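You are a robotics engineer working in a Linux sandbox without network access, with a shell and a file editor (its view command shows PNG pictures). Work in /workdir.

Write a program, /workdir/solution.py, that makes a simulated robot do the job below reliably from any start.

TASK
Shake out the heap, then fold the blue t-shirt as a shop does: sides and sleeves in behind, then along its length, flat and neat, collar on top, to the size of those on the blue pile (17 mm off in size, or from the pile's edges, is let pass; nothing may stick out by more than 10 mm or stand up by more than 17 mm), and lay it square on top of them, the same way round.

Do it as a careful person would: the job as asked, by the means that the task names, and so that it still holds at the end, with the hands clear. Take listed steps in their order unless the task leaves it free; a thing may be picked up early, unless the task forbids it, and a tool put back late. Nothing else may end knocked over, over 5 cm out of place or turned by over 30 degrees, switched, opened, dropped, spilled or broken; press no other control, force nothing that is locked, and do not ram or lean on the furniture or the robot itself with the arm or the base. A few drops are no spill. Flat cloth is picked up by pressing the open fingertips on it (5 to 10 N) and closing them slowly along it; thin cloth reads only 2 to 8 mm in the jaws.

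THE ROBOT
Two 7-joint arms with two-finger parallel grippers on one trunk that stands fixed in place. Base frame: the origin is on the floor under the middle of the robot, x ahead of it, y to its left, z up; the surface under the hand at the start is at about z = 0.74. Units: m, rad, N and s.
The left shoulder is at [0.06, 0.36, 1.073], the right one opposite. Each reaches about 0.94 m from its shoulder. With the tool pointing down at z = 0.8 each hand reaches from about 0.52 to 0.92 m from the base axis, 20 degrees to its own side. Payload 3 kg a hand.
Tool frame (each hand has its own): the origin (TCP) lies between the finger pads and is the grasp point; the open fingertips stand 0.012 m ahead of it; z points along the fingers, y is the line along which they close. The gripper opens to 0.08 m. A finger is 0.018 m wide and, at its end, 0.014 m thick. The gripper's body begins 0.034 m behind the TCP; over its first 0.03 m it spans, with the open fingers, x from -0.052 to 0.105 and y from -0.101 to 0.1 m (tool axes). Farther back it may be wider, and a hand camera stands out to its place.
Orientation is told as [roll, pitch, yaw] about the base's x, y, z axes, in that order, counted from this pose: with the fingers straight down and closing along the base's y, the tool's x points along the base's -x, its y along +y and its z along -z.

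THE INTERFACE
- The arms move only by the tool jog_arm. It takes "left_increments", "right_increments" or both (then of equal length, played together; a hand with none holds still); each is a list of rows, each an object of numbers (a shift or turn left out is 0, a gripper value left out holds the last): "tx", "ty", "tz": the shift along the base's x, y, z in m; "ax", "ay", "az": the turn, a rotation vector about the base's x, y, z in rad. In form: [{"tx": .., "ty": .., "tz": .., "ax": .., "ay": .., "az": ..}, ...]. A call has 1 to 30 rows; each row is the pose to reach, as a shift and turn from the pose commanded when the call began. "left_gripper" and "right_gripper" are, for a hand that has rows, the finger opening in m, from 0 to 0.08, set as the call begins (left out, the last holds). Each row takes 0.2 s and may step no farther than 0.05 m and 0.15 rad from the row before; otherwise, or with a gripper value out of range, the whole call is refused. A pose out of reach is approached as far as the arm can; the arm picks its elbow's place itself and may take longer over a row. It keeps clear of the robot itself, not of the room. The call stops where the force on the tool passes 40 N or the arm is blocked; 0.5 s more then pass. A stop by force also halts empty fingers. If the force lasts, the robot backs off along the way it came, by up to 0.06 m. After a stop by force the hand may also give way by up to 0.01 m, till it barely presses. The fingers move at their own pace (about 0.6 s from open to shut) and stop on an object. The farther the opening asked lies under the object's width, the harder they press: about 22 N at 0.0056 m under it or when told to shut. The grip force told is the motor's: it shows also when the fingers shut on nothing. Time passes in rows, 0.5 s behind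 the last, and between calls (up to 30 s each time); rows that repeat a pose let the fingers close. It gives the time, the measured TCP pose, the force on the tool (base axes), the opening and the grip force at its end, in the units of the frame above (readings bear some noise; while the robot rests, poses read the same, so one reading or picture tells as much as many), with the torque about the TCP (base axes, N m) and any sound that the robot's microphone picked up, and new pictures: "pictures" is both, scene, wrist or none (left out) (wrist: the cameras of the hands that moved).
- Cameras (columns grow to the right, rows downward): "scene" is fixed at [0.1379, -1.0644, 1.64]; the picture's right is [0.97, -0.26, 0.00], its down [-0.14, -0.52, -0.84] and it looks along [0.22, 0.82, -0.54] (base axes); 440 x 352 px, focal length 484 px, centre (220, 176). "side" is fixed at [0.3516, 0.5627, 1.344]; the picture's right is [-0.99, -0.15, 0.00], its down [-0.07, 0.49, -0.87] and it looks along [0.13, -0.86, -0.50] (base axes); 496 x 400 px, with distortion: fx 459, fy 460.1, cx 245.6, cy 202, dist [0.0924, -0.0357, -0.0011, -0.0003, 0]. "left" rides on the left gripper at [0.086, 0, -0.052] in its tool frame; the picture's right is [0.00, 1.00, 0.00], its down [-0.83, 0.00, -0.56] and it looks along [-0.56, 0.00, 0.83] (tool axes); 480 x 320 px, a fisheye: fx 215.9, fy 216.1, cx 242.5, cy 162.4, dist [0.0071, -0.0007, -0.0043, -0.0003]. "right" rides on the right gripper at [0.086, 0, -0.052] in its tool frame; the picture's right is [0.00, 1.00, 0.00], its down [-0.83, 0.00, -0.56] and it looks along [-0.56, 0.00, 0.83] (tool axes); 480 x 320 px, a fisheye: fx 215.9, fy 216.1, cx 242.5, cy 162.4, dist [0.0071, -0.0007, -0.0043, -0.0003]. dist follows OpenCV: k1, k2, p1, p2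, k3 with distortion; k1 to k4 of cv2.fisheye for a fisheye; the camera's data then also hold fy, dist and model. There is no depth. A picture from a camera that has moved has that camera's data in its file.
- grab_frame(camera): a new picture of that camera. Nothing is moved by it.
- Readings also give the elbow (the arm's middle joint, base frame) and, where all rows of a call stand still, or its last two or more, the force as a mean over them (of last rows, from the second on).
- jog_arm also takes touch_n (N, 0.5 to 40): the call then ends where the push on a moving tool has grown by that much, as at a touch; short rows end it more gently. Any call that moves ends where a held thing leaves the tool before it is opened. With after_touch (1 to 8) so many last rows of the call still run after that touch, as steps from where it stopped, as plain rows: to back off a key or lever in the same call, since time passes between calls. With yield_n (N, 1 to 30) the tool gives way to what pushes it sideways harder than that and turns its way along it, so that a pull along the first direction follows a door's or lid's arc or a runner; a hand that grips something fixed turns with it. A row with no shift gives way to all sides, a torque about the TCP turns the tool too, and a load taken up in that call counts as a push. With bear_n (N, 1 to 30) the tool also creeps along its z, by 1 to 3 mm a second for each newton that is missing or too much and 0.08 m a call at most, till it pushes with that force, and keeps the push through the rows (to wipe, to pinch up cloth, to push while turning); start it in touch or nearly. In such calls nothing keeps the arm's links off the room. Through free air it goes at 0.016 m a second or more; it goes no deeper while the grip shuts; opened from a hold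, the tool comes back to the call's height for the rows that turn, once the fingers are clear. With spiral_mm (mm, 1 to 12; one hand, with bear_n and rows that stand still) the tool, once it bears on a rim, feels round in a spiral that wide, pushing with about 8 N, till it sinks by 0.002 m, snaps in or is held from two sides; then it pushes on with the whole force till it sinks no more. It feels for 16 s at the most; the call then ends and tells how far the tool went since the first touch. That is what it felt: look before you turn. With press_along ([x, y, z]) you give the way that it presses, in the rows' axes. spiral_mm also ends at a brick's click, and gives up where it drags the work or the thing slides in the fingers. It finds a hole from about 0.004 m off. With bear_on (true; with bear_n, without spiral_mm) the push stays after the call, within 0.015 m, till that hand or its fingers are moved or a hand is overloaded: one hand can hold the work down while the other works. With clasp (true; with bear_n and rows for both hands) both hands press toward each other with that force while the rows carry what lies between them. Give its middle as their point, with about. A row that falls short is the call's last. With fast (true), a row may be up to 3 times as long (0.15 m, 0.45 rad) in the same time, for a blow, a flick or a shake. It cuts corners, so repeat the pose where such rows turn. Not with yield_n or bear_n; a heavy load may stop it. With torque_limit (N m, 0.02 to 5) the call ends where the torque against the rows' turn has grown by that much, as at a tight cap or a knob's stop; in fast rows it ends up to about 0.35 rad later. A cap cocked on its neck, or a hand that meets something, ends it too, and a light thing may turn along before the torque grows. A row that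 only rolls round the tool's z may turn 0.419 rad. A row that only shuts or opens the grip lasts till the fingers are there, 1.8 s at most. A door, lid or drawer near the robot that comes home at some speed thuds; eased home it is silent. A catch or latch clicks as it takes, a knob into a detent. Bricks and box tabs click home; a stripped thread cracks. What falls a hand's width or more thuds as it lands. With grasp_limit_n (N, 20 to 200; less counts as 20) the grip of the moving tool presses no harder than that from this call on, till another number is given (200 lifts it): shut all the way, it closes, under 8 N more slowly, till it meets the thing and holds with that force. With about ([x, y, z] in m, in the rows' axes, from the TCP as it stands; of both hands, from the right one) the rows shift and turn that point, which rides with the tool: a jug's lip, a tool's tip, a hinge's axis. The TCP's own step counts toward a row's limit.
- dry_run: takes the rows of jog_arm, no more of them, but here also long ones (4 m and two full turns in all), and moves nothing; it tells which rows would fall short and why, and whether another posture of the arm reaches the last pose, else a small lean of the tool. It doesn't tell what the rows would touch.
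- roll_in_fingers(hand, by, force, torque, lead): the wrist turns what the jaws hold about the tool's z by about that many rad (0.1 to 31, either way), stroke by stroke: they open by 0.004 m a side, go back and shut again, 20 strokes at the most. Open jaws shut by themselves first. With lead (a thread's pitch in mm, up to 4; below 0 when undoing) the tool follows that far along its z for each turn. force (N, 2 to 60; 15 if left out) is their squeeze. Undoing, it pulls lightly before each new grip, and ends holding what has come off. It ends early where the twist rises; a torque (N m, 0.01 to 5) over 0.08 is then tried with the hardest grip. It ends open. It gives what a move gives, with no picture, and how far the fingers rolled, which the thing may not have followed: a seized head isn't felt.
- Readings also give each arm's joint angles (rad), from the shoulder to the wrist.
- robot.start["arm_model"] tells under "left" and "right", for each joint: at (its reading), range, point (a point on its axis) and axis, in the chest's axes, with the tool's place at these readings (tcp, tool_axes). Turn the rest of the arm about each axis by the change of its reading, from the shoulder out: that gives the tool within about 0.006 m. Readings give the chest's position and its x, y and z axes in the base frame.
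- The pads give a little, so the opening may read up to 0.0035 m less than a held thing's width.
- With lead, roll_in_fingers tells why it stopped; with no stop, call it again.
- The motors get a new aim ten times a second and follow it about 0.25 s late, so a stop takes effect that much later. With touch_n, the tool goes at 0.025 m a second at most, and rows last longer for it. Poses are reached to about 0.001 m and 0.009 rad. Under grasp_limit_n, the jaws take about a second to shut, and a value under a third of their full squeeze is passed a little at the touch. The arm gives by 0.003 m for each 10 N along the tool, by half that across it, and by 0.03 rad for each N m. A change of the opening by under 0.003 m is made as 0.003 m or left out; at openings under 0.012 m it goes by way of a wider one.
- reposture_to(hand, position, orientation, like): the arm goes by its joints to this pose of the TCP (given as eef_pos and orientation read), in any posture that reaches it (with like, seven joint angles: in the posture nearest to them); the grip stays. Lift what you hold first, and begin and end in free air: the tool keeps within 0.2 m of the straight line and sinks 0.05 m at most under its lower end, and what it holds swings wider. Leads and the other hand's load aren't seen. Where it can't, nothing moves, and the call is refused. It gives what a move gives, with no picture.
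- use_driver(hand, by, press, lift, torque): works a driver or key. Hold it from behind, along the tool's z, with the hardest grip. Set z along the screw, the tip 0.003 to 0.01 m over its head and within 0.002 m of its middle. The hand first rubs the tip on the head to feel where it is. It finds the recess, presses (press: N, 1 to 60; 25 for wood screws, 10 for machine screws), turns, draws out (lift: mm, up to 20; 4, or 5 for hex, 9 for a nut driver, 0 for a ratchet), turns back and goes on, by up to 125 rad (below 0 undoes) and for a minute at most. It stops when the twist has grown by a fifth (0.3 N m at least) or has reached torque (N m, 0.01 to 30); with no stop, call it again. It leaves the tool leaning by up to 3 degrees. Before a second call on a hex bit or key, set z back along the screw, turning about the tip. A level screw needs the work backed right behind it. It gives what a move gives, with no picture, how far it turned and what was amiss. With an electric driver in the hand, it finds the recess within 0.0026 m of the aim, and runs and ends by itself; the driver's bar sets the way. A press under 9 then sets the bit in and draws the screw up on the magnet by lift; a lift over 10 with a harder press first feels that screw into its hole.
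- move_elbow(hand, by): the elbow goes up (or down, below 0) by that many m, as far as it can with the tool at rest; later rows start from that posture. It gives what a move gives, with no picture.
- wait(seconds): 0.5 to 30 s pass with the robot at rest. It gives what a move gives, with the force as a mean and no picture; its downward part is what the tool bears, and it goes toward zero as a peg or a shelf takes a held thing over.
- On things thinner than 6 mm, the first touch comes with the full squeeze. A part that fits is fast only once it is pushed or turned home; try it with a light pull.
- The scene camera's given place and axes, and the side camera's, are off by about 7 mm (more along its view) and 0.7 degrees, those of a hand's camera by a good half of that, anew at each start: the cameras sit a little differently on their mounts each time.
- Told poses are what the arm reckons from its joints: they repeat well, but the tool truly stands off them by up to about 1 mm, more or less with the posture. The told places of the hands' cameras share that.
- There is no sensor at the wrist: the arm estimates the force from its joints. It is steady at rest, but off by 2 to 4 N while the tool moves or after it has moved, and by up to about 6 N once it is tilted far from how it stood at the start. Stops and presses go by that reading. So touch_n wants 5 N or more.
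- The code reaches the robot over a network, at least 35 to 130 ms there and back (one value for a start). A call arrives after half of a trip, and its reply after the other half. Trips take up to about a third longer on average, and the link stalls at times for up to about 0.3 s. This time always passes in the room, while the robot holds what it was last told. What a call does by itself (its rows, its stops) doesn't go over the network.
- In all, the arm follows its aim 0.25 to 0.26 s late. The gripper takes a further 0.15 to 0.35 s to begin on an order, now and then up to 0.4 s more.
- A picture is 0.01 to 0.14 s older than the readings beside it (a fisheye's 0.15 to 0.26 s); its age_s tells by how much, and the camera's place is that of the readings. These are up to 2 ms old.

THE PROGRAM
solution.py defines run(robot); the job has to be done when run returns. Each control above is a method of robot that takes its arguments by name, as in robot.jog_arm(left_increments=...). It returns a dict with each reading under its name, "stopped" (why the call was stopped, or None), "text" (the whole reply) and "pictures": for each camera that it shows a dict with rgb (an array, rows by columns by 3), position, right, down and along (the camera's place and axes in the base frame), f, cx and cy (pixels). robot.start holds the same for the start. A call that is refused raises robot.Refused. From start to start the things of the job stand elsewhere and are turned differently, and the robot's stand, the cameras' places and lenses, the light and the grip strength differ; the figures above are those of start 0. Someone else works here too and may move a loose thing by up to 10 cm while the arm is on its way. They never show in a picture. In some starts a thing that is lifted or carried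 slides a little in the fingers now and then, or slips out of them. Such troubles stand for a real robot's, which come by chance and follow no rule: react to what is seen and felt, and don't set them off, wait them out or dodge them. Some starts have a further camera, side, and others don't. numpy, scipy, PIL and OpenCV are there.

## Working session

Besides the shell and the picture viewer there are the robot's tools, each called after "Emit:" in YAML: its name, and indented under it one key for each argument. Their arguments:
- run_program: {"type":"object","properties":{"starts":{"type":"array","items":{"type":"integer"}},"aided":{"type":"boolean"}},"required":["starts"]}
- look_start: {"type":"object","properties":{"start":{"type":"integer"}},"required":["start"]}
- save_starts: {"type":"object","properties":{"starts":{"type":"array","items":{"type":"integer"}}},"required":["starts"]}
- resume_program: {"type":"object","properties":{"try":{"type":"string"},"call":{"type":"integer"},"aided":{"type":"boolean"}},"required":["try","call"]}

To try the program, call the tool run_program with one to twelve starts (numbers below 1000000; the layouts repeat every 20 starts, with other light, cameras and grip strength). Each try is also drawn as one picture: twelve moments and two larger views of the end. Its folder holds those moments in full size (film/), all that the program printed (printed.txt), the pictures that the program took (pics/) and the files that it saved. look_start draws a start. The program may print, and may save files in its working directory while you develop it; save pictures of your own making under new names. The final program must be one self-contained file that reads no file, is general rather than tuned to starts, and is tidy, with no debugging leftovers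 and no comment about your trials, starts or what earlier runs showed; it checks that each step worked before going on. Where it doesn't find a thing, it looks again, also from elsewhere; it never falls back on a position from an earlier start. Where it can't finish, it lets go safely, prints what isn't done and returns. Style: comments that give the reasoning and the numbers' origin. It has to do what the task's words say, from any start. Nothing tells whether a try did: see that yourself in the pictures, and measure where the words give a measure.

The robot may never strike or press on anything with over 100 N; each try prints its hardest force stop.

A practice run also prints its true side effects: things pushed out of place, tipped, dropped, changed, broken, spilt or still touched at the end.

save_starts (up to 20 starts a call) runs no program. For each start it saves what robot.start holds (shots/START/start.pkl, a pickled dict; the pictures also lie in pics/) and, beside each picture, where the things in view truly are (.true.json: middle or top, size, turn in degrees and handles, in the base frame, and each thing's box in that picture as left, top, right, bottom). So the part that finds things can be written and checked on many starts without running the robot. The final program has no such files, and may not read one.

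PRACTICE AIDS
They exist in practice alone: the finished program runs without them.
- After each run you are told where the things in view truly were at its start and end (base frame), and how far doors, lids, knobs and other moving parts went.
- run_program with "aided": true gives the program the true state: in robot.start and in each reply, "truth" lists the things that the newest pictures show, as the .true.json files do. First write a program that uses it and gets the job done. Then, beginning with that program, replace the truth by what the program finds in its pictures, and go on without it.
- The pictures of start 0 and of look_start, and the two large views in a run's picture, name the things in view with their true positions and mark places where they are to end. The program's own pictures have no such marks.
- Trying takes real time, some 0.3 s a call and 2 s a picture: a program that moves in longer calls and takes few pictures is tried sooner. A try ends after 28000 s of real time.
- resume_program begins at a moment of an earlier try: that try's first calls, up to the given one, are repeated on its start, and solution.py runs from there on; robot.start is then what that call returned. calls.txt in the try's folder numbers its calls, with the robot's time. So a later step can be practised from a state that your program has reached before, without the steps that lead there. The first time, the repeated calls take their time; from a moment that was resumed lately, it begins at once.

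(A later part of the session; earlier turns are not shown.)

```bash
cd /workdir; cat src/b_eyes.py src/c_shape.py
```

```text
# ------------------------------------------------------------------------------------- pictures
# Pictures of the hand cameras are redrawn as maps: the view from straight above onto a level
# plane. A map's rows run along x and its columns along y.

CELL = 0.002    # about one camera pixel from half a metre up
MAP_ORIGIN = np.array([0.12, -0.72])
MAP_XY = MAP_ORIGIN + CELL * np.stack(np.indices((470, 630)), axis=-1)
CAMERA_ON_HAND = np.array([0.086, 0.0, -0.052])     # from the task, in tool axes
CAMERA_SLANT = np.arctan2(0.56, 0.83)               # it looks toward the fingers by this angle
FINGER_ROW = 0.66                                   # share of the picture's rows above the fingers


def camera_over(xy, z, yaw=0.0, tilt=0.25):
    """The hand pose that puts its camera at this place, looking down and ahead by tilt."""
    pose = pose_at(xy, z, yaw, (tilt - CAMERA_SLANT) * heading(yaw))
    pose[:3] -= attitude(pose) @ CAMERA_ON_HAND
    return pose


def project(picture, points, error):
    """Pixels of base-frame points; error is the mount's shift and turn, in the camera's axes."""
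    axes = np.array([picture["right"], picture["down"], picture["along"]])
    local = ((points - picture["position"]) @ axes.T - error[:3]) @ Rotation.from_rotvec(error[3:]).as_matrix()
    radius = np.hypot(local[..., 0], local[..., 1]) + 1e-12
    angle = np.arctan2(radius, local[..., 2])
    scale = angle * np.polyval([*picture["dist"][::-1], 1], angle ** 2) / radius
    return local[..., :2] * scale[..., None] * [picture["f"], picture["fy"]] + [picture["cx"], picture["cy"]]


def disc(diameter):
    size = 2 * int(round(diameter / CELL / 2)) + 1
    return cv2.getStructuringElement(cv2.MORPH_ELLIPSE, (size, size))


def morph(mask, operation, diameter):
    return cv2.morphologyEx(mask.astype(np.uint8), operation, disc(diameter)) > 0


def grown(mask, margin):
    return clearance(mask) <= margin


def clearance(mask):
    """For each cell, the distance to the nearest cell of the mask."""
    return CELL * cv2.distanceTransform((~mask).astype(np.uint8), cv2.DIST_L2, cv2.DIST_MASK_PRECISE)


def area(mask):
    return mask.sum() * CELL ** 2


def blobs(mask, least_area):
    """The connected parts of a mask that cover least_area (m^2) or more, largest first."""
    _, labels, stats, _ = cv2.connectedComponentsWithStats(mask.astype(np.uint8))
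    areas = stats[1:, cv2.CC_STAT_AREA] * CELL ** 2
    return [labels == index + 1 for index in np.argsort(-areas) if areas[index] >= least_area]


def outline(mask):
    """Base-frame points round the largest part of a mask, counter-clockwise from above."""
    contours, _ = cv2.findContours(mask.astype(np.uint8), cv2.RETR_EXTERNAL, cv2.CHAIN_APPROX_NONE)
    return MAP_ORIGIN + CELL * max(contours, key=cv2.contourArea)[:, 0, ::-1]


def polygon_mask(corners):
    cells = np.round((np.asarray(corners) - MAP_ORIGIN)[:, ::-1] / CELL * 16).astype(np.int32)
    return cv2.fillPoly(np.zeros(MAP_XY.shape[:2], np.uint8), [cells], 1, shift=4) > 0


def hull_mask(points):
    return polygon_mask(cv2.convexHull(np.asarray(points, np.float32))[:, 0])


def sample(layer, points):
    cells = np.round((np.asarray(points) - MAP_ORIGIN) / CELL).astype(int)
    cells = np.clip(cells, 0, np.array(layer.shape[:2]) - 1)
    return layer[cells[..., 0], cells[..., 1]]


class View:
    """One picture as a map at height z, sorted into blue cloth, its white print and bare wood."""

    def __init__(self, picture, error, z):
        self.eye, self.z = np.asarray(picture["position"]), z
        pixels = project(picture, np.dstack([MAP_XY, np.full(MAP_XY.shape[:2], z)]), error).astype(np.float32)
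        height, width = picture["rgb"].shape[:2]
        off_centre = np.linalg.norm(pixels - [picture["cx"], picture["cy"]], axis=-1)
        # The fisheye's image circle is as wide as the picture, and dark at its rim.
        self.seen = (pixels[..., 1] > 1) & (pixels[..., 1] < FINGER_ROW * height) & (off_centre < 0.46 * width)
        colour = cv2.remap(picture["rgb"].astype(np.float32), pixels, None, cv2.INTER_LINEAR)
        self.colour = cv2.GaussianBlur(colour, (0, 0), 0.6) + 1
        red, green, blue = np.moveaxis(self.colour, -1, 0)

        # These ratios do not depend on the light's strength. Blueness is about 0.5 on the cloth,
        # -0.4 on wood and near 0 on anything white or grey; the share of green tells wood from
        # red or yellow things, and the cloth from teal ones.
        blueness = (blue - red) / (blue + red)
        hue = (green - blue) / np.maximum(red - blue, 1)
        warm = self.seen & (blueness < -0.15)
        wood_blueness, wood_hue = (np.median(blueness[warm]), np.median(hue[warm])) if warm.any() else (-0.4, 0.55)
        self.wood = self.seen & (np.abs(blueness / wood_blueness - 1.1) < 0.5) & (np.abs(hue - wood_hue) < 0.22)
        bluish = self.seen & (blue > 1.15 * green)
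        core = morph(bluish & (blueness > 0.22), cv2.MORPH_OPEN, 0.006)
        core |= bluish & (blueness > 0.12) & grown(core, 0.04)     # seen aslant, the cloth has a pale sheen
        # Where blue is nearly level with red, a blurred edge is half cloth and half wood.
        blue_cloth = self.seen & grown(core, 0.004) & (blueness > -0.05)

        # The print is what is neither blue nor wood within the cloth's hull, an emblem's radius
        # deep at most; it lies on the outline where a fold crosses it.
        inner, self.cloth = np.zeros_like(core), np.zeros_like(core)
        for blob in blobs(blue_cloth, 0.002):      # anything smaller is some other blue thing
            inner |= hull_mask(outline(blob)) & grown(blob, 0.05)
            self.cloth |= blob
        inner &= self.seen & ~grown(morph(self.wood, cv2.MORPH_OPEN, 0.008), 0.003)
        self.cloth |= inner
        # The print reflects about four times as much red as the cloth; its edge lies halfway.
        self.white = inner & (red > 2.5 * np.median(red[core])) if core.any() else inner

    def shadow_of(self, corners, top):
        """The cells that a block with this footprint, from the table up to top, covers in the map."""
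        scales = [(self.eye[2] - self.z) / (self.eye[2] - z) for z in (TABLE, top)]
        return hull_mask(np.vstack([self.eye[:2] + (corners - self.eye[:2]) * scale for scale in scales]))

    def raised(self, mask, height):
        """Where the cells of a mask lie if what they show stands this much higher than the map."""
        scale = 1 - height / (self.eye[2] - self.z)
        row, column = (1 - scale) * (self.eye[:2] - MAP_ORIGIN) / CELL
        shrink = np.array([[scale, 0, column], [0, scale, row]])
        return cv2.warpAffine(mask.astype(np.uint8), shrink, mask.shape[::-1], flags=cv2.INTER_NEAREST) > 0

    def emblem_near(self, place, within):
        """The middle of the whole, round emblem that lies nearest to place, or None."""
        found = []
        for blob in blobs(morph(self.white, cv2.MORPH_OPEN, 0.04), 0.004):    # the opening drops the lettering
            rim = outline(blob)
            middle = MAP_XY[polygon_mask(rim)].mean(axis=0)
            radii = np.linalg.norm(rim - middle, axis=1)
            if radii.std() < 0.07 * radii.mean() and self.seen[grown(blob, 0.006)].all():
                found.append((np.linalg.norm(middle - place), tuple(middle)))
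        return np.array(min(found)[1]) if found and min(found)[0] < within else None


class Frame:
    """A place and a direction on the table: v runs along a shirt toward its collar, u to v's left."""

    def __init__(self, origin, along):
        self.origin, self.along = np.asarray(origin, float), unit(along)
        self.across = leftward(self.along)

    def at(self, u, v):
        return self.origin + np.multiply.outer(u, self.across) + np.multiply.outer(v, self.along)

    def local(self, points):
        offset = np.asarray(points) - self.origin
        return offset @ self.across, offset @ self.along


class Pile(Frame):
    """The top shirt of the pile, measured in a view from above; the origin is its middle."""

    def __init__(self, view, emblem):
        offset = MAP_XY - emblem
        distance = np.linalg.norm(offset, axis=-1)
        blob = next(part for part in blobs(view.cloth & (distance < 0.19), 0) if sample(part, emblem))
        rim = outline(blob)
        gap = np.minimum(clearance(blob ^ morph(blob, cv2.MORPH_ERODE, 0.004)), 0.006)

        # A folded shirt is its own mirror image, and the cap on the gaps discounts a heap that touches it.
        def lopsidedness(frame):
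            u, v = frame.local(rim)
            return sample(gap, frame.at(-u, v)).mean()
        axis = min((Frame(emblem + shift * leftward(heading(angle)), heading(angle))
                    for angle in np.radians(np.arange(0, 180, 0.5)) for shift in (-0.002, 0, 0.002)),
                   key=lopsidedness)
        # The lettering lies under the emblem, on the side away from the collar.
        lettering = view.white & blob & (distance > 0.055) & (distance < 0.09)
        if lettering.any() and offset[lettering].mean(axis=0) @ axis.along > 0:
            axis = Frame(axis.origin, -axis.along)

        u, v = axis.local(rim)
        flank = (np.abs(v - 0.03) < 0.07) & (np.abs(u) < 0.11)
        middle = np.abs(u) < 0.065
        if not ((flank & (u > 0)).any() and (flank & (u < 0)).any()):
            raise Setback("the pile's sides are hidden")
        left, right = np.median(u[flank & (u > 0)]), np.median(u[flank & (u < 0)])
        fold, collar = np.median(v[middle & (v < 0)]), v[middle].max()
        super().__init__(axis.at((left + right) / 2, (fold + collar) / 2), axis.along)
        self.width, self.length, self.top, self.emblem = left - right, collar - fold, view.z, emblem

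    def corners(self, margin=0.0):
        return self.at((self.width / 2 + margin) * np.array([1, -1, -1, 1]),
                       (self.length / 2 + margin) * np.array([1, 1, -1, -1]))


def shirt_in(views, pile):
    """The mask of the largest piece of cloth beside the pile, or None."""
    cloth = np.any([view.cloth & ~view.shadow_of(pile.corners(0.016), pile.top) for view in views], axis=0)
    # Raised cloth looks wider than it is; where any view shows wood, there is none.
    cloth &= ~np.any([grown(view.wood, 0.003) & ~view.cloth for view in views], axis=0)
    parts = blobs(morph(cloth, cv2.MORPH_OPEN, 0.004), 0.002)
    return polygon_mask(outline(parts[0])) if parts else None


class Table:
    """What lies where on the table, from several views at the table's height."""

    THING = 0.085   # every other thing is taken to be this tall, as a basket or a small bottle is

    def __init__(self, views, pile, earlier=None):
        hidden = [view.shadow_of(pile.corners(0.016), pile.top) for view in views]
        self.shirt = shirt_in(views, pile)
        self.white = np.any([view.white & ~shadow for view, shadow in zip(views, hidden)], axis=0)
        self.whole = self.shirt is not None and np.any([view.seen for view in views], axis=0)[grown(self.shirt, 0.01)].all()

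        if earlier is None:
            top = blobs(morph(np.any([view.wood for view in views], axis=0), cv2.MORPH_OPEN, 0.012), 0)[0]
            depth = top.sum(axis=0)
            free_run = top[:, depth > 0.9 * depth.max()]
            self.edge = MAP_ORIGIN[0] + CELL * np.median(free_run.argmax(axis=0))
            self.wall = MAP_ORIGIN[0] + CELL * (len(top) - 1 - np.median(free_run[::-1].argmax(axis=0)))
        else:
            self.edge, self.wall = earlier.edge, earlier.wall
        beyond = (MAP_XY[..., 0] < self.edge + 0.01) | (MAP_XY[..., 0] > self.wall - 0.02)

        # Each camera reports the things on its own side. A glint on the wood shows in one view
        # only, a real thing in all. What is seen may be a thing's foot or its head, so both count.
        bare = [view.wood | grown(view.cloth, 0.006) | shadow for view, shadow in zip(views, hidden)]
        bare = [morph(open_, cv2.MORPH_CLOSE, 0.008) & view.seen for view, open_ in zip(views, bare)]
        never_bare = ~np.any(bare, axis=0)
        aside = [np.abs(MAP_XY[..., 1] - view.eye[1]) for view in views]
        found, known = np.zeros_like(beyond), np.zeros_like(beyond)
        for view, open_, distance in zip(views, bare, aside):
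            own = view.seen & (distance < np.min(aside, axis=0) + 0.02)
            known |= own
            for part in blobs(own & ~open_ & ~beyond, 0.0001):
                if (part & never_bare).any():
                    found |= part | view.raised(part, self.THING)
        self.things = morph(found, cv2.MORPH_CLOSE, 0.04) | (~known & ~beyond & (earlier.things if earlier else True))

        on_pile = polygon_mask(pile.corners(0.016))
        self.height = np.select([MAP_XY[..., 0] > self.wall - 0.015, grown(self.things, 0.006), on_pile],
                                [1.0, self.THING, pile.top - TABLE + 0.004], 0.0)
        self.hand_room = clearance(self.height >= self.THING)
        self.cloth_room = clearance(self.things | beyond | on_pile)

    def has_room_for(self, pose, opening):
        """Whether a hand in this pose stays off the things, the pile and the wall."""
        axes = attitude(pose)
        underside = pose[:3] + HAND_UNDERSIDE @ axes.T
        fingers = pose[:2] + np.outer([-1, 0, 1], axes[:2, 1]) * (opening / 2 + 0.014)
        return bool(np.all(underside[:, 2] - TABLE >= np.maximum(sample(self.height, underside[:, :2]), 0.012))
                    and np.all(pose[2] - TABLE >= sample(self.height, fingers)))

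    def best_place(self, places, shape):
        """The frame among places that leaves most room round a shape.

        Each row of shape is (u, v, room): a point of the cloth, and the room that a hand needs
        there to pinch it later (0 if none has to).
        """
        u, v, room = np.transpose(shape)

        def margin(place):
            points = place.at(u, v)
            spare = np.minimum(sample(self.cloth_room, points), sample(self.hand_room, points) - room)
            return np.sort(np.minimum(spare, 0.04))[:4] @ [1, 0.3, 0.1, 0.1]
        return max(places, key=margin)


# ----------------------------------------------------------------------------- the shirt's shape
# One half of the flat shirt's outline as (u, v) from the middle of its hem, measured in pictures:
# hem corner, armpit, the two ends of the cuff, shoulder, collar tip and neck.
HALF_SHIRT = np.array([(0.157, 0.0), (0.16, 0.255), (0.205, 0.255), (0.24, 0.335),
                       (0.135, 0.385), (0.052, 0.43), (0.0, 0.42)])
SHIRT = np.vstack([HALF_SHIRT, HALF_SHIRT[-2::-1] * [-1, 1]])
HEM_CORNER, ARMPIT, CUFF_LOW, CUFF_TIP, SHOULDER_TOP, COLLAR_TIP, NECK = HALF_SHIRT


def just_inside(mask, tip):
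    """Where to pinch a tip of the cloth: about 12 mm in from both edges of a square corner."""
    return MAP_XY[mask & (np.linalg.norm(MAP_XY - tip, axis=-1) < 0.028)].mean(axis=0)


def farthest(points, direction):
    return points[np.argmax(points @ direction)]


def find_hem(shirt):
    """The hem's frame and its corners (left, right), if it lies open: a straight edge of its width
    with a square corner at each end, which no other edge of the shirt has."""
    rim = outline(shirt)
    tips = cv2.approxPolyDP(cv2.convexHull(rim.astype(np.float32)), 0.003, True)[:, 0]
    best, best_score = None, 0
    for left in tips:
        for right in tips:
            half = np.linalg.norm(left - right) / 2
            if not 0.8 < half / HEM_CORNER[0] < 1.08:
                continue
            hem = Frame((left + right) / 2, leftward(right - left))
            across, along = np.linspace(-1, 1, 15), np.linspace(0.025, 0.12, 6)
            inside = sample(shirt, hem.at(*np.meshgrid(across * (half - 0.022), along))).mean(axis=0).min()
            beside = sample(shirt, hem.at(*np.meshgrid([-half - 0.035, half + 0.035], along))).mean()
            below = sample(shirt, hem.at(across * half, np.full(15, -0.02))).mean()
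            score = inside - beside - below
            if score > 0.8 and score + half > best_score:
                best, best_score = (hem, left, right), score + half
    if best is None:
        return None
    hem, *corners = best
    left, right = (farthest(rim[np.linalg.norm(rim - corner, axis=1) < 0.04], side * hem.across - hem.along)
                   for side, corner in zip((1, -1), corners))
    return Frame((left + right) / 2, leftward(right - left)), left, right



def loose_corner_pairs(shirt):
    """Pairs of corners to hang a shirt by that lies doubled along its diagonal, the best first.

    Each pair is one end of the fold and the corner that lies farthest off the fold. A hem corner
    lies 0.2 m off it and shares the hem with the nearer end; a cuff lies 0.3 m off it, and the
    farther end is the other cuff.
    """
    body = morph(shirt, cv2.MORPH_OPEN, 0.016)      # a thin tip may stand up, and is then seen out of place
    tips = cv2.approxPolyDP(cv2.convexHull(outline(body).astype(np.float32)), 0.003, True)[:, 0]
    apart = np.linalg.norm(tips[:, None] - tips, axis=-1)
    ends = tips[list(np.unravel_index(apart.argmax(), apart.shape))]
    depth = np.abs((tips - ends[0]) @ leftward(unit(ends[1] - ends[0])))
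    # The share of cloth round a tip is 1/4 at a true corner and nears 1/2 along an edge.
    bluntness = np.array([shirt[np.linalg.norm(MAP_XY - tip, axis=-1) < 0.05].mean() for tip in tips])
    loose = np.argmax(np.where(depth > 0.5 * depth.max(), depth - 0.6 * bluntness, -1))
    ends = sorted(ends, key=lambda end: np.linalg.norm(end - tips[loose]), reverse=bool(depth[loose] > 0.25))
    return [(just_inside(body, end), just_inside(body, tips[loose])) for end in ends
            if np.linalg.norm(end - tips[loose]) > 0.2]


def along_edges(corners):
    """Points 10 mm apart along a line of (u, v) corners."""
    return np.vstack([np.linspace(start, end, int(np.linalg.norm(end - start) / 0.01), endpoint=False)
                      for start, end in zip(corners, corners[1:])])


def firm_edges(half_widths):
    """The edges that lie as in the pattern whatever the sleeves do: hem, collar, shoulders and sides.

    half_widths gives for each side (1 or -1) how far out the shirt now reaches, once that side is folded.
    """
    points = []
    for side in (1, -1):
        reach = half_widths.get(side, HEM_CORNER[0])
        hem = along_edges(np.array([(0, 0), (reach - 0.02, 0)]))
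        top = along_edges(np.array([NECK, COLLAR_TIP, SHOULDER_TOP]))
        points += [hem * [side, 1], top[top[:, 0] < reach - 0.015] * [side, 1]]
        if side not in half_widths:
            points.append(along_edges(np.array([HEM_CORNER, ARMPIT - [0, 0.02]]))[2:] * [side, 1])
    return np.vstack(points)


def settle(shirt, frame, edges):
    """Shifts and turns a frame till these (u, v) points lie on the outline; also gives how far each is inside."""
    depth = clearance(~shirt) - clearance(shirt)
    depth -= np.sign(depth) * CELL / 2

    def moved(change):
        return Frame(frame.origin + change[:2], heading(bearing(frame.along) + change[2]))

    def misfit(change):
        return map_coordinates(depth, ((moved(change).at(*edges.T) - MAP_ORIGIN) / CELL).T, order=1, mode="nearest")
    # The light pull toward the given frame settles what the edges leave open.
    fit = least_squares(lambda change: np.r_[misfit(change - 1), 0.1 * (change - 1)], np.ones(3),
                        loss="soft_l1", f_scale=0.003, diff_step=1e-3)
    return moved(fit.x - 1), misfit(fit.x - 1)


def flank(shirt, frame, side, stations):
    """How far out to one side the shirt reaches at each of these v."""
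    u, v = frame.local(outline(shirt))
    return np.array([np.max(side * u[np.abs(v - station) < 0.01], initial=0) for station in stations])
```

```bash
cd /workdir; sed -n 1,280p src/d_job.py
```

```text
# -------------------------------------------------------------------------------------- the job

CLEAR = TABLE + 0.19    # hands pass over the heap (0.13 m) and all other things at this height
FINGERTIP = 0.012       # the fingertips stand this far ahead of the TCP, from the task
NARROW = -0.24          # the splay that keeps the wrists apart when the fingers are 0.15 m from each other


class Job:
    def __init__(self, robot):
        self.arms = Arms(robot)
        self.error = {hand: np.zeros(6) for hand in HANDS}     # of the cameras' mounts
        self.pile = self.table = None
        self.middle = 0.05      # y of the middle of the free stretch of table, till it has been seen
        self.twist = {}         # of each hand that shares the shirt, against the line between them

    # -------------------------------------------------------------------------------- looking

    def picture(self, hand):
        return self.arms.call("grab_frame", camera=hand)["pictures"][hand]

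    def rise(self, hands=HANDS):
        low = [hand for hand in hands if self.arms.pose(hand)[2] < CLEAR - 0.02]
        if not low:
            return
        try:
            self.arms.dash(self.arms.level(low, CLEAR))
        except Setback:     # one arm is in the other's way, and each has room toward its own side
            self.arms.move({hand: self.arms.level([hand], CLEAR)[hand] + [0, 0.1 * SIDE[hand], 0, 0, 0, 0] for hand in low})

    @staticmethod
    def parked(hand):
        return pose_at((0.45, 0.42 * SIDE[hand]), 1.08)

    def go(self, goals, opening=0.08):
        """Takes empty hands to poses well over the table, by way of their own sides if they get in each other's way."""
        self.rise(goals)
        try:
            self.arms.dash(goals, opening=opening, rest=1)
        except Setback:
            for hand in goals:
                try:
                    self.arms.dash({hand: np.r_[self.parked(hand)[:3], self.arms.pose(hand)[3:]]})
                except Setback:
                    pass    # the other hand may have to leave first
            for hand in goals:
                self.arms.straighten_elbow(hand, always=True)
            self.arms.dash({hand: self.parked(hand) for hand in goals}, goals, opening=opening, rest=1)

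    def find_pile(self):
        """Looks for the emblem on top of the pile, from one place after another."""
        top = self.pile.top if self.pile else TABLE + 0.04      # two folded shirts, till it is measured
        places = [self.pile.emblem + [0.05, 0]] if self.pile else []
        for place in places + [(0.5, -0.33), (0.55, -0.5), (0.5, -0.1), (0.62, -0.3)]:
            self.go({"right": camera_over(place, 1.22), "left": self.parked("left")})
            picture = self.picture("right")
            emblem = View(picture, self.error["right"], top).emblem_near(place, 0.25)
            if emblem is not None:
                return np.r_[emblem, top], picture
        raise GiveUp("the blue pile was not found")

    def calibrate(self):
        """Finds how the hand cameras truly sit, from the pile's emblem as seen from several sides.

        Their given places are some 4 mm and 0.4 degrees off, which is a third of all that the fold
        may miss by. The error turns with the hand while the emblem stays, so both can be solved for.
        """
        for _ in range(3):
            emblem, picture = self.find_pile()
            pictures = [("right", picture)]
            # Offset from the emblem, height, yaw and tilt: near and far, and from opposite sides.
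            for hand, offset, z, yaw, tilt in (
                    ("right", (0.03, 0.0), 1.0, 0.0, 0.2), ("right", (0.15, -0.06), 1.1, 1.5, 0.3),
                    ("right", (0.1, -0.02), 1.0, 2.9, 0.6), ("right", (0.1, -0.02), 1.25, 2.9, 0.35),
                    ("left", (0.0, 0.28), 1.05, 0.0, 0.25), ("left", (0.0, 0.27), 1.03, -1.57, 0.9),
                    ("left", (0.05, 0.25), 1.1, -3.0, 0.4)):
                aside = pose_at((0.45, min(emblem[1] - 0.12, -0.42)), 1.08) if hand == "left" else self.parked("left")
                if pictures[-1][0] != hand:
                    self.go({OTHER[hand]: aside})
                try:
                    self.go({hand: camera_over(emblem[:2] + offset, z, yaw, tilt)})
                except Setback:
                    pass    # a picture from where the hand got to serves as well
                pictures.append((hand, self.picture(hand)))

            sights = []
            for hand, picture in pictures:
                seen_at = View(picture, np.zeros(6), emblem[2]).emblem_near(emblem[:2], 0.15)
                if seen_at is not None:
                    sights.append((HANDS.index(hand), picture, project(picture, np.r_[seen_at, emblem[2]], np.zeros(6))))

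            def misfit(unknowns):
                errors = unknowns[3:].reshape(2, 6)
                pixels = [project(picture, unknowns[:3], errors[index]) - pixel for index, picture, pixel in sights]
                # Each is weighed by its spread: 0.4 px, and 2.5 mm and 0.0045 rad about each axis.
                return np.r_[np.ravel(pixels) / 0.4, np.ravel(errors / np.repeat([0.0025, 0.0045], 3))]
            fit = least_squares(misfit, np.r_[emblem, np.zeros(12)], x_scale=0.003)
            # A worse fit than 2 px means that the pile was moved meanwhile.
            if len(sights) >= 6 and np.abs(fit.fun[:-12]).max() < 5:
                self.error = dict(zip(HANDS, fit.x[3:].reshape(2, 6)))
                return fit.x[:3]
        raise GiveUp("the hand cameras could not be checked against the pile")

    def measure_pile(self, emblem):
        """From close above, where the top shirt hides the flanks of those beneath."""
        for _ in range(3):
            self.go({"right": camera_over(emblem[:2] + [0.03, 0], 1.08, tilt=0.2), "left": self.parked("left")})
            view = View(self.picture("right"), self.error["right"], emblem[2])
            seen_at = view.emblem_near(emblem[:2], 0.15)
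            if seen_at is not None and np.linalg.norm(seen_at - emblem[:2]) < 0.02:
                self.pile = Pile(view, seen_at)
                return
            emblem = self.find_pile()[0] if seen_at is None else np.r_[seen_at, emblem[2]]
        raise Setback("the pile could not be measured")

    def look(self):
        """Maps the table anew with both cameras, and from more places if the shirt is not all in view."""
        x = min(self.table.edge + 0.24, 0.53) if self.table else 0.5
        views = []
        for tilt, spread in ((0.28, 0.22), (0.6, 0.22), (0.1, 0.36)):
            self.go({hand: camera_over((x, self.middle + spread * SIDE[hand]), 1.22, tilt=tilt) for hand in HANDS})
            for hand in HANDS:
                self.arms.straighten_elbow(hand)
            pictures = {hand: self.picture(hand) for hand in HANDS}
            views += [View(pictures[hand], self.error[hand], TABLE + 0.003) for hand in HANDS]
            if len(views) == 2:
                emblem = View(pictures["right"], self.error["right"], self.pile.top).emblem_near(self.pile.emblem, 0.13)
                if emblem is not None and np.linalg.norm(emblem - self.pile.emblem) > 0.005:
                    self.measure_pile(np.r_[emblem, self.pile.top])
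                if self.table is None:
                    continue    # the first map has to reach the wall
            self.table = Table(views, self.pile, self.table)
            if self.table.whole:
                break
        if self.table.shirt is None:
            raise Setback("the shirt was not found")

    def site(self):
        """The hem's frame for folding: collar at the table's front edge, where both hands reach all of the shirt."""
        room = [0.11, 0, 0, 0.05, 0, 0, 0]      # a hand needs more at the hem than along a cuff
        corners = np.c_[SHIRT, room + room[-2::-1]]
        between = (SHIRT + np.roll(SHIRT, 1, axis=0)) / 2
        x = self.table.edge + 0.035 + COLLAR_TIP[1]
        places = [Frame((x, y), (-1, 0)) for y in sorted(np.arange(-0.2, 0.2, 0.005), key=abs)]
        return self.table.best_place(places, np.vstack([corners, np.pad(between, ((0, 0), (0, 1)))]))

    # -------------------------------------------------------------------------------- handling

    def pinch_pose(self, hand, xy, yaw, opening, beside=None):
        """A pose with both fingertips on the table at xy, as near to this yaw and to upright as room and reach allow."""
        # The line of closing matters more than the camera's side.
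        choices = [(abs(np.sin(turn)) + 0.2 * abs(turn) + abs(pitch), turn, pitch)
                   for turn in np.radians(np.arange(-180, 180, 15)) for pitch in np.arange(-0.48, 0.5, 0.08)]
        for _, turn, pitch in sorted(choices):
            turned = unwound(hand, xy, yaw + turn)
            pose = pose_at(xy, TABLE + FINGERTIP, turned, pitch * heading(turned))
            if wrist_limited(hand, xy, turned) != turned or not NEAREST < wrist_distance(hand, pose) < FARTHEST:
                continue
            if self.table.has_room_for(pose, opening) and (beside is None or hands_gap(pose, beside) > 0.05):
                return pose
        raise Setback(f"no room for the {hand} hand at the cloth")

    def pinch(self, poses, opening, thickness=0.0):
        """Presses the open fingertips on the cloth (7 N, of the task's 5 to 10) and closes them along it."""
        arms = self.arms
        goals = {hand: np.r_[pose[:2], CLEAR, pose[3:]] for hand, pose in poses.items()}
        goals.update({hand: self.parked(hand) for hand in HANDS if hand not in poses and not arms.holds(hand)})
        self.go(goals, opening)
        arms.move({hand: pose + [0, 0, thickness + 0.007, 0, 0, 0] for hand, pose in poses.items()})
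        arms.follow({hand: [arms.pose(hand)] * 2 for hand in poses}, bear_n=7)
        arms.stay(poses, opening=0, bear_n=7, grasp_limit_n=60)
        self.check_hold(poses)

    def check_hold(self, hands):
        for hand in hands:
            if not self.arms.holds(hand):
                raise Setback(f"the {hand} hand has no cloth in it")

    def pair_poses(self, left, right):
        """Poses for two corners with the cameras turned outward, so that the shirt will hang square between the jaws."""
        if arms_gap({"left": left, "right": right}) < 0.11:     # the robot keeps its arms about 0.09 m apart
            raise Setback("the arms would have to cross")
        course = bearing(left - right) - QUARTER
        pose = self.pinch_pose("left", left, course - QUARTER, 0.035)
        return {"left": pose, "right": self.pinch_pose("right", right, course + QUARTER, 0.035, beside=pose)}

    def pinch_pair(self, pairs):
        """Takes the first of these (left, right) pairs of corners that the hands can get at; gives its index."""
        for index, pair in enumerate(pairs):
            try:
                poses = self.pair_poses(*pair)
            except Setback:
                continue
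            self.pinch(poses, 0.035)
            self.note_twist()
            return index
        raise Setback("the hands cannot get at two corners of the shirt")

    def shared_hold(self):
        """Where both hands are, as [x, y, z, course, span]; the left hand is on the left of the course."""
        left, right = (self.arms.pose(hand)[:3] for hand in HANDS)
        return np.r_[(left + right) / 2, wrap(bearing(left - right) - QUARTER), np.linalg.norm((left - right)[:2])]

    def note_twist(self):
        course = self.shared_hold()[3]
        self.twist = {hand: self.arms.pose(hand)[3] - course for hand in HANDS}

    def hold_poses(self, hold, splay=0.0):
        """Both hands' poses for a shared hold; splay points their fingers away from each other, or below 0 together."""
        poses = {}
        for hand in HANDS:
            outward = SIDE[hand] * leftward(heading(hold[3]))
            xy = hold[:2] + hold[4] / 2 * outward
            poses[hand] = pose_at(xy, hold[2], wrist_limited(hand, xy, hold[3] + self.twist[hand]), splay * outward)
        return poses

    def carry(self, *holds, splay=0.0, **options):
        """Moves both hands through shared holds, in legs short enough to keep the span while they turn."""
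        waypoints, last = [], self.shared_hold()
        for hold in map(np.asarray, holds):
            legs = int(np.ceil(abs(hold[3] - last[3]) / 0.25 + 1e-9))
            waypoints += [self.hold_poses(last + (hold - last) * (leg + 1) / legs, splay) for leg in range(legs)]
            last = hold
        self.arms.move(*waypoints, **options)
        self.check_hold(HANDS)

    def shake(self, hands):
        up, down = self.arms.shifted(hands, (0, 0, 0)), self.arms.shifted(hands, (0, 0, -0.08))
        self.arms.follow({hand: [down[hand], up[hand]] * 3 + [up[hand]] for hand in hands}, fast=True)
        self.check_hold(hands)

    def stretch(self, most):
        """Draws the hands apart till the cloth between them is taut, and gives the span at which it is just straight."""
        self.carry(np.r_[self.shared_hold()[:4], most], step=0.01, touch_n=6)
        span = self.shared_hold()[4] - 0.026    # at 6 N the knit and the arms have given this much
        self.carry(np.r_[self.shared_hold()[:4], span])
        return span

    def release(self, hands, onward=(0, 0), lift=0.008):
        """Opens the jaws and strokes the pinched bit flat in the direction onward, then lifts off."""
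        self.arms.stay(hands, opening=0.03)
        onward = np.asarray(onward, float)
        self.arms.move(*(self.arms.shifted(hands, np.r_[onward * share, up])
                         for share, up in ((0.25, lift), (0.6, lift), (1, lift), (1, 0.03), (1, 0.07))))

    def let_go(self):
        """Puts down whatever is held, on the free part of the table, and opens the hands."""
        holding = [hand for hand in HANDS if self.arms.holds(hand) and self.arms.pose(hand)[2] > TABLE + 0.06]
        try:
            if holding:
                idle = {hand: self.parked(hand) for hand in HANDS if hand not in holding}
                if idle:
                    self.go(idle)
                here = np.mean([self.arms.pose(hand)[:3] for hand in holding], axis=0)
                shift = np.r_[self.table.edge + 0.22, self.middle, max(here[2], TABLE + 0.4)] - here
                self.arms.move(self.arms.shifted(holding, shift * [0, 0, 1]), self.arms.shifted(holding, shift))
                self.arms.move(self.arms.level(holding, TABLE + 0.1))
        except Setback:
            pass    # then it is let go where it is
        self.arms.stay(HANDS, opening=0.04)
        self.rise()

    # --------------------------------------------------------------------------- shaking out

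    def pinch_rim(self):
        """Takes the shirt by a part that sticks out, where fewest layers lie; gives the hand that has it."""
        shirt = self.table.shirt
        centre, rim = MAP_XY[shirt].mean(axis=0), outline(shirt)
        tips = [farthest(rim, heading(angle)) for angle in np.radians(np.arange(0, 360, 20))]
        for tip in sorted(tips, key=lambda tip: area(shirt & (np.linalg.norm(MAP_XY - tip, axis=-1) < 0.05))):
            hand = "left" if tip[1] > centre[1] else "right"
            try:
                pose = self.pinch_pose(hand, just_inside(shirt, tip), bearing(centre - tip), 0.045)
            except Setback:
                continue
            self.pinch({hand: pose}, 0.045)
            return hand
        raise Setback("no edge of the shirt can be reached")

    def trail(self, hand):
```

```bash
cd /workdir; sed -n 280,540p src/d_job.py; cat dev/x3.py dev/hook.py dev/build.sh; cat dev/maps.py
```

```text
    def trail(self, hand):
        """Shakes the shirt from one hand and draws it down along the table like a rope, lowest point first."""
        x, side = self.table.edge + 0.2, SIDE[hand]
        start, end = (x, self.middle - 0.17 * side), (x, self.middle + 0.24 * side)
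        self.go({OTHER[hand]: pose_at((0.4, -0.52 * side), 1.1)})
        here = self.arms.pose(hand)
        # No point of the shirt is farther than 0.52 m from another.
        self.arms.move({hand: pose_at(here, max(here[2], TABLE + 0.3), here[3])},
                       {hand: pose_at(start, TABLE + 0.55, -side * QUARTER)}, step=0.045, turn=0.14)
        self.shake([hand])
        self.arms.move({hand: pose_at(end, TABLE + 0.13, -side * QUARTER, (0, -0.25 * side))}, step=0.045)
        self.check_hold([hand])

    def pinch_far_end(self, hand):
        """Takes the end of the trailed shirt that is farthest from the other hand: a hem corner or a cuff."""
        holder = self.arms.pose(OTHER[hand])
        for x in (holder[0] + 0.04, holder[0] + 0.12):
            self.go({hand: camera_over((x, self.middle + 0.18 * SIDE[hand]), 1.15)})
            shirt = shirt_in([View(self.picture(hand), self.error[hand], TABLE + 0.005)], self.pile)
            if shirt is not None:
                rim = outline(shirt)
                rim = rim[SIDE[hand] * (rim[:, 1] - holder[1]) > 0.12]
                if len(rim):
                    tip = rim[np.argmax(np.linalg.norm(rim - holder[:2], axis=1))]
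                    pose = self.pinch_pose(hand, just_inside(shirt, tip), bearing(holder[:2] - tip), 0.045, holder)
                    return self.pinch({hand: pose}, 0.045)
        raise Setback("the end of the trailed shirt was not found")

    def hang(self, span):
        """Lifts the shirt in both hands till it hangs free over the front of the table, and shakes it."""
        hold = self.shared_hold()
        low = np.r_[hold[:2], max(hold[2], TABLE + 0.1), hold[3], min(hold[4], span)]
        half = np.r_[(hold[:2] + [self.table.edge + 0.14, self.middle]) / 2, TABLE + 0.27, hold[3] / 3, low[4]]
        self.carry(low, half, np.r_[self.table.edge + 0.12, self.middle, TABLE + 0.48, 0, low[4]], step=0.045)
        self.shake(HANDS)

    def lay(self, end, span, length, swerve=0.0):
        """Draws the hanging shirt down along a 45 degree slope, so that this length of it lies flat behind the hands.

        The hands finish at the frame end, heading along it; with a swerve they come in on a curve.
        The last 0.04 m are level, which pulls out any slack. Low as they then are, the hands may
        have to splay to keep their cameras over other things.
        """
        course = bearing(end.along)
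        for height, splay in itertools.product((0.022, 0.032, 0.045, 0.065), (0, 0.15, 0.3, 0.45)):
            holds = [np.r_[end.at(0, v), TABLE + height, course, span] for v in (-0.04, 0)]
            if all(self.table.has_room_for(within_reach(hand, pose), 0.03)
                   for hold in holds for hand, pose in self.hold_poses(hold, splay).items()):
                break
        legs = 5 if swerve else 1
        for leg in range(legs):
            run = (length - height) / legs
            turned = course + swerve * ((leg + 1) / legs) ** 1.5
            xy = holds[0][:2] - run * heading((turned + holds[0][3]) / 2)
            holds.insert(0, np.r_[xy, holds[0][2] + run, turned, span])
        self.carry(holds[0], splay=splay, rest=2)
        self.carry(*holds[1:], splay=splay, step=0.03)
        self.release(HANDS, 0.02 * end.along, lift=0.004)

    def shake_out(self):
        """From any tangle to the shirt laid out double along its diagonal.

        The lowest point of a hanging shirt is a hem corner or a cuff, and hung from that, the
        lowest is the cuff or corner opposite.
        """
        hand = self.pinch_rim()
        for turn in range(5):
            self.trail(hand)
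            hand = OTHER[hand]
            self.pinch_far_end(hand)
            self.note_twist()
            if turn > 0:
                self.hang(0.33)
                span = self.stretch(0.52)
                if span > 0.4 or turn == 4:     # a hem corner and the far cuff are held about 0.46 m apart
                    break
            self.arms.stay([OTHER[hand]], opening=0.06)
            self.arms.move(self.arms.shifted([OTHER[hand]], (0, -0.05 * SIDE[hand], 0.05)))
        self.shake(HANDS)
        # Either end may be the cuff; the other cuff then lies 0.31 m behind the line, off its middle.
        shape = [(side * u, v, room) for side in (1, -1)
                 for u, v, room in ((0.25, 0, 0.06), (0.11, -0.31, 0.07), (0.2, -0.15, 0))]
        places = [Frame((self.table.edge + x, self.middle + y), heading(course))
                  for course in (0, 0.2, -0.2, 0.4, -0.4, 0.55, -0.55) for x in (0.36, 0.38, 0.4, 0.34)
                  for y in np.arange(-0.08, 0.08, 0.01)]
        self.lay(self.table.best_place(places, shape), span, 0.31)

    def lay_by_corners(self):
        """Hangs the doubled shirt by two neighbouring corners, which opens it, and lays it down again."""
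        pairs = loose_corner_pairs(self.table.shirt)
        self.pinch_pair([ordered for pair in pairs for ordered in (pair, pair[::-1])])
        self.hang(0.40)
        span = self.stretch(0.49)
        # By the hem or by one side it hangs at full length, by the cuffs only as far as they are from the hem.
        self.lay(Frame((min(self.table.edge + 0.43, 0.72), self.middle), (1, 0)), span, 0.34 if span > 0.4 else 0.38)

    def face_up(self):
        return area(self.table.white & morph(self.table.shirt, cv2.MORPH_ERODE, 0.016)) > 0.0003

    def lay_by_hem(self, left, right):
        """Hangs the shirt by its hem corners and lays it on the folding site, if it can face down.

        The corner in the left hand decides which face ends on top. Where the arms would have to
        cross for that, the hem is first laid pointing away from the robot, midway between the arms,
        so that either hand can take either corner.
        """
        pair = [just_inside(self.table.shirt, corner) for corner in ((left, right) if self.face_up() else (right, left))]
        faces_down = self.pinch_pair([pair, pair[::-1]]) == 0
        self.hang(0.29)
        span = self.stretch(0.33)
        if faces_down:
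            self.lay(Frame(self.site().origin - [0.015, 0], (1, 0)), span, 0.41)
        else:
            side = 1 if self.middle > 0 else -1
            end = Frame((min(self.table.edge + 0.27, 0.57), self.middle - 0.09 * side), (0, -side))
            self.lay(end, span, 0.24, swerve=0.5 * side)

    def flaws(self, frame, misfit):
        """What keeps the open shirt from being folded where and as it lies."""
        shirt, site = self.table.shirt, self.site()
        sleeves = [flank(shirt, frame, side, np.arange(0.29, 0.37, 0.02)).max() for side in (1, -1)]
        checks = {
            "it is face up": self.face_up(),
            "it is off the site": np.linalg.norm(frame.at(0, 0.2) - site.at(0, 0.2)) > 0.05 or frame.along @ site.along < 0.98,
            "it is not flat": np.percentile(np.abs(misfit), 90) > 0.008 or np.abs(misfit).max() > 0.02,
            # A sleeve that is turned under so far that it no longer shows would reach past the fold line.
            "a sleeve is turned in": min(sleeves) < 0.172}
        return [flaw for flaw, present in checks.items() if present]

    def spread_out(self):
        """Works on the shirt till it lies open and face down on the folding site; gives its frame there."""
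        shaken, hangs, setbacks = False, 0, 0
        for _ in range(16):
            try:
                self.look()
                self.middle = self.site().origin[1]
                hem = find_hem(self.table.shirt)
                if hem and shaken:
                    frame, misfit = settle(self.table.shirt, hem[0], firm_edges({}))
                    if not self.flaws(frame, misfit):
                        return frame
                # A doubled shirt covers 0.06 m^2 at least, a heap less than half of that.
                if not shaken or setbacks > 1 or area(self.table.shirt) < 0.05 or hangs > (5 if hem else 2):
                    self.shake_out()
                    shaken, hangs = True, 0
                else:
                    self.lay_by_hem(*hem[1:]) if hem else self.lay_by_corners()
                    hangs += 1
                setbacks = 0
            except Setback:
                setbacks += 1
                self.let_go()
        raise GiveUp("the shirt could not be spread out")

    # ------------------------------------------------------------------------------- folding

    def track(self, frame, half_widths):
        """Looks again, and gives the frame of the partly folded shirt as it lies now."""
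        self.look()
        frame, misfit = settle(self.table.shirt, frame, firm_edges(half_widths))
        if np.median(np.abs(misfit)) > 0.008:
            raise Setback("the shirt no longer lies as it was folded")
        return frame

    def arc(self, ends):
        """Takes pinched cloth over to the poses ends, on half an ellipse: low, so that the rest stays lying."""
        angles = np.linspace(0, np.pi, 17)[1:]
        paths = {}
        for hand, end in ends.items():
            start = self.arms.pose(hand)
            rise = 0.3 * np.linalg.norm((end - start)[:2])
            paths[hand] = [start + (end - start) * (1 - np.cos(angle)) / 2 + [0, 0, rise * np.sin(angle), 0, 0, 0]
                           for angle in angles]
        self.arms.follow(paths)
        self.check_hold(ends)

    def fold_over(self, frame, grip, half_width, short, height):
        """Takes the cloth at grip across the fold line that runs half_width from the shirt's middle."""
        u, v = frame.local(grip)
        inward = -np.sign(u) * frame.across
        hand = "left" if inward[1] < 0 else "right"
        pose = self.pinch_pose(hand, grip, bearing(-frame.along), 0.03)
        self.pinch({hand: pose}, 0.03)
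        end = grip + inward * (2 * (abs(u) - half_width) - short)
        self.arc({hand: pose_at(end, TABLE + height, pose[3])})
        self.release([hand], 0.025 * inward)

    def fold_side(self, frame, side, half_widths):
        """Folds in one side, by its hem corner and then by its sleeve; gives the shirt's frame after that."""
        half_width = half_widths[side]
        outward = side * frame.across
        corner = farthest(outline(self.table.shirt), outward - frame.along)
        # The pinch and the stroke after it take the corner 0.02 m farther than the hand goes.
        self.fold_over(frame, just_inside(self.table.shirt, corner), half_width, 0.016, 0.026)
        frame = self.track(frame, half_widths)
        rim = outline(self.table.shirt)
        tip = farthest(rim[frame.local(rim)[1] > 0.27], outward + 0.3 * frame.along)
        self.fold_over(frame, just_inside(self.table.shirt, tip), half_width, 0.0, 0.033)
        return self.track(frame, half_widths)

    def fold_sides(self, frame):
        """Folds both sides onto the back; gives the frame of the strip's middle line, and its width."""
        width, stations = self.pile.width + 0.002, np.arange(0.03, 0.39, 0.02)
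        half_widths = {1: width / 2}
        frame = self.fold_side(frame, 1, half_widths)
        # The second fold makes up for some of what the first has missed by.
        missed = np.median(flank(self.table.shirt, frame, 1, stations)) - width / 2
        half_widths[-1] = width / 2 - np.clip(missed, -0.008, 0.008)
        frame = self.fold_side(frame, -1, half_widths)
        flanks = np.array([flank(self.table.shirt, frame, side, stations) for side in (1, -1)])
        return Frame(frame.at(np.median(flanks[0] - flanks[1]) / 2, 0), frame.along), flanks.sum(axis=0)

    def pinch_across(self, middle, course, width, thickness):
        """Takes the folded shirt with both hands at its two sides, the jaws closing along its length."""
        self.twist = {hand: -SIDE[hand] * QUARTER for hand in HANDS}
        self.pinch(self.hold_poses(np.r_[middle, TABLE + FINGERTIP, course, width - 0.028], -0.1), 0.04, thickness)

    def fold_length(self, frame, width):
        """Takes the strip by the shoulders and lays its collar half over the hem half."""
        course = bearing(-frame.along)
        self.pinch_across(frame.at(0, 0.385), course, width, 0.005)
        self.arc(self.hold_poses(np.r_[frame.at(0, 0.028), TABLE + 0.04, course, width - 0.028], NARROW))
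        self.release(HANDS, -0.02 * frame.along)

    # ------------------------------------------------------------------------------ stacking

    def fold_edge(self, frame):
        """The frame at the middle of the packet's fold, pointing to its collar end, and the width there."""
        self.look()
        u, v = frame.local(outline(self.table.shirt))
        edge = (np.abs(u) < 0.065) & (v > 0.12)
        if not edge.any():
            raise Setback("the folded shirt is not where it was")
        slope, offset = np.polyfit(u[edge], v[edge], 1)
        fold = Frame(frame.at(0, offset), slope * frame.across - frame.along)
        left, right = (flank(self.table.shirt, fold, side, (0.03, 0.05, 0.07)).mean() for side in (1, -1))
        return Frame(fold.at((left - right) / 2, 0), fold.along), left + right

    def stack(self, frame):
        """Lifts the packet by its fold, so that both halves hang straight, and lays it on the pile collar first."""
        fold, width = self.fold_edge(frame)
        self.measure_pile(np.r_[self.pile.emblem, self.pile.top])
        course, span = bearing(fold.along), width - 0.028
        self.pinch_across(fold.at(0, 0.017), course, width, 0.007)
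        start = self.shared_hold()
        self.carry(*(start + np.r_[0.17 * (1 - np.cos(angle)) * fold.along, 0.3 * np.sin(angle), 0, 0]
                     for angle in np.linspace(0, QUARTER, 8)[1:]), splay=NARROW, step=0.03)
        pile = self.pile
        course, top = bearing(pile.along), pile.top + 0.006     # the map's plane lies that far under its ridges
        self.carry(np.r_[pile.at(0, 0.135), top + 0.27, course, span], splay=NARROW, step=0.03, rest=5)
        self.carry(np.r_[pile.at(0, -0.095), top + 0.03, course, span], splay=NARROW, step=0.02)
        self.release(HANDS)

def views(job, tag):
    p = job.pile; log('VIEWS', tag, _N[0])
    job.go({'right': camera_over(p.origin + [0.02, 0], 1.1, tilt=0.2), 'left': job.parked('left')}); job.picture('right')
    job.go({'right': pose_at((0.45, -0.5), 1.1)})
    job.go({'left': camera_over(p.origin + [0.0, 0.33], 0.93, -QUARTER, 1.25)}); job.picture('left')
    job.go({'left': job.parked('left')})

def run(robot):
    job = Job(robot); job.measure_pile(job.calibrate())
    for attempt in range(2):
        try:
            frame = job.spread_out()
            frame, widths = job.fold_sides(frame); log('    WIDTHS', mm(widths))
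            job.fold_length(frame, widths[-3:].mean())
            job.stack(frame)
            hold = job.shared_hold()
            views(job, 'laid')
            p = job.pile
            poses = job.hold_poses(np.r_[p.at(0, -0.09), CLEAR, hold[3], 0.14], NARROW)
            job.go(poses, 0.012)
            job.arms.move(job.arms.level(HANDS, p.top + 0.06)); job.arms.move(job.arms.level(HANDS, p.top + 0.031), step=0.01, rest=2)
            job.arms.move(job.arms.level(HANDS, p.top + 0.07), step=0.01)
            views(job, 'patted')
            return
        except Setback as e:
            log('!!! run', e); job.let_go()
        except OutOfTime: return


# ---- development logging (not part of the final program)
import time as _time, json as _json
_LOG = open('log.txt', 'w'); _T0 = _time.time(); _N = [0]
def log(*a): print(*a, file=_LOG, flush=True)
_call = Arms.call
def _logged(self, name, **kw):
    try: res = _call(self, name, **kw)
    except Setback as e:
        _N[0] += 1; log(f'[{_N[0]}] REFUSED', e); raise
    _N[0] += 1; s = self.state
    import sys
    f = sys._getframe(1); chain = []
    while f is not None and len(chain) < 8:
        if f.f_code.co_name not in ('follow', 'move', 'dash', 'stay', 'run', '<module>', '<dictcomp>', 'wrapper'): chain.append(f.f_code.co_name)
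        if f.f_code.co_name == 'run': break
        f = f.f_back
    if name == 'grab_frame': log(f"[{_N[0]}] snap {kw['camera']} {'<'.join(chain[:3])}")
    else:
        log(f"[{_N[0]}] {'<'.join(chain[:3])} {name if name != 'jog_arm' else ''} t={s['time']} real={_time.time()-_T0:.0f}", *[f"{h[0].upper()}{np.round(self.pose(h), 3).tolist()} w={s[h+'_width']} F={s[h+'_contact_force']}" for h in HANDS if h + '_increments' in kw or kw.get('hand') == h], 'STOP ' + str(res['stopped']) if res.get('stopped') else '')
        extra = [l for l in res['text'].split('\n') if l and not l.startswith(('time', 'left_', 'right_', 'chest', 'pictures', 'truth', 'left joints', 'right joints', 'stops so'))]
        if extra: log('      TEXT', extra)
        log('      Q', s['left_joint angles'], s['right_joint angles'])
    t = res.get('truth')
    if t and name == 'grab_frame':
        for o in (t['things'] if isinstance(t, dict) else t):
            if 't-shirt' in o['name']: log('   TRUTH', _json.dumps({k: v for k, v in o.items() if k != 'box'}))
    return res
Arms.call = _logged
def overlay(job, tag='', pts=()):
    try:
        T = job.table; V = T._views
        near = np.argmin([np.abs(MAP_XY[..., 1] - v.eye[1]) + 9 * ~v.seen + 1e-3 * i for i, v in enumerate(V)], axis=0)
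        im = np.clip(np.take_along_axis(np.stack([v.colour for v in V]), near[None, ..., None], 0)[0], 0, 255).astype(np.uint8)[..., ::-1].copy()
        np.savez_compressed('map_%03d.npz' % _N[0], im=im, shirt=T.shirt if T.shirt is not None else T.things & False, things=T.things, white=T.white, edge=T.edge, middle=job.middle)
    except Exception as e: log('overlay failed', e)
_tinit = Table.__init__
def _tinit2(self, views, *a): self._views = views; _tinit(self, views, *a)
Table.__init__ = _tinit2
class OutOfTime(Exception): pass
_LIMIT = [3000]
def mm(a): return np.round(1000 * np.asarray(a, float)).astype(int).tolist()
def _wrap(name):
    f = getattr(Job, name)
    def wrapper(self, *a, **k):
        if name in ('shake_out', 'lay_by_corners', 'lay_by_hem') and _time.time() - _T0 > _LIMIT[0]: raise OutOfTime
        if name not in ('look', 'flaws', 'track', 'stretch', 'fold_edge'): log(f'>>> {name} at call {_N[0]} t={self.arms.state["time"]}')
        try: r = f(self, *a, **k)
        except Setback as e:
            log(f'!!! {name} at call {_N[0]}: {e}'); raise
        if name == 'look': overlay(self); log(f'=== look at call {_N[0]} area={area(self.table.shirt):.4f}')
        if name == 'stretch': log(f'    -> span {r:.3f}')
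        if name == 'measure_pile': log('    PILE', _json.dumps({k: np.round(v, 4).tolist() for k, v in vars(self.pile).items()}))
        if name == 'flaws': log('    -> flaws', r, mm([np.percentile(abs(a[1]), 90), abs(a[1]).max()]), mm([flank(self.table.shirt, a[0], s, np.arange(0.29, 0.37, 0.02)).max() for s in (1, -1)]))
        if name in ('track', 'spread_out'):
            log('    FRAME', _N[0], mm(r.origin), round(np.degrees(wrap(bearing(r.along) - np.pi)), 1), {k: mm(v) for k, v in a[1].items()} if a else '')
            for s in (1, -1): log('    FLANK', s, mm(flank(self.table.shirt, r, s, np.arange(0.01, 0.41, 0.03))))
        if name == 'fold_edge': log('    FOLD', mm(r[0].origin), round(np.degrees(bearing(r[0].along)), 1), 'width', mm(r[1]), 'at v', mm(a[0].local(r[0].origin)))
        return r
    setattr(Job, name, wrapper)
for _n in 'look flaws track stretch measure_pile calibrate shake_out spread_out lay_by_corners lay_by_hem let_go fold_side fold_length fold_edge stack spread_sleeves'.split():
    if hasattr(Job, _n): _wrap(_n)
#!/bin/bash
cd /workdir; cat src/*.py > /tmp/core.py; cat src/*.py dev/hook.py "$@" > solution.py; python3 -m pyflakes solution.py 2>/dev/null | head
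import sys,glob; sys.path[:0]=['/tmp','/workdir/dev']
from dv import *
# maps.py run width start...  : one row per start of its look maps
run=sys.argv[1]; w=int(sys.argv[2]); rows=[]
for s in sys.argv[3:]:
    ims=[]
    sel=None
    if ':' in s: s,sel=s.split(':')
    fs=sorted(glob.glob(f'/workdir/runs/{run}_start{s}/map_*.npz'))
    if sel: fs=[fs[int(i)] for i in sel.split(',')]
    for f in fs:
        d=np.load(f); e=float(d['edge']); m=float(d['middle'])
        p=Pic(d['im'][...,::-1],(e-0.02,e+0.64),(m-0.33,m+0.33),2); p.mask(d['shirt'],(0,255,0)); p.mask(d['things'],(0,0,255))
        im=cv2.resize(p.im,(w,w),interpolation=cv2.INTER_AREA); cv2.putText(im,f's{s} {f[-7:-4]}',(2,12),0,0.45,(0,255,255),1); ims.append(im)
    rows.append(ims)
if len(rows)==1 or max(map(len,rows))==1:
    mont(sum(rows,[]),'/workdir/view/m.png',max(1,1800//w),w)
else:
    n=max(map(len,rows)); cv2.imwrite('/workdir/view/m.png',np.vstack([np.hstack(r+[np.zeros((w,w,3),np.uint8)]*(n-len(r))) for r in rows]))
```

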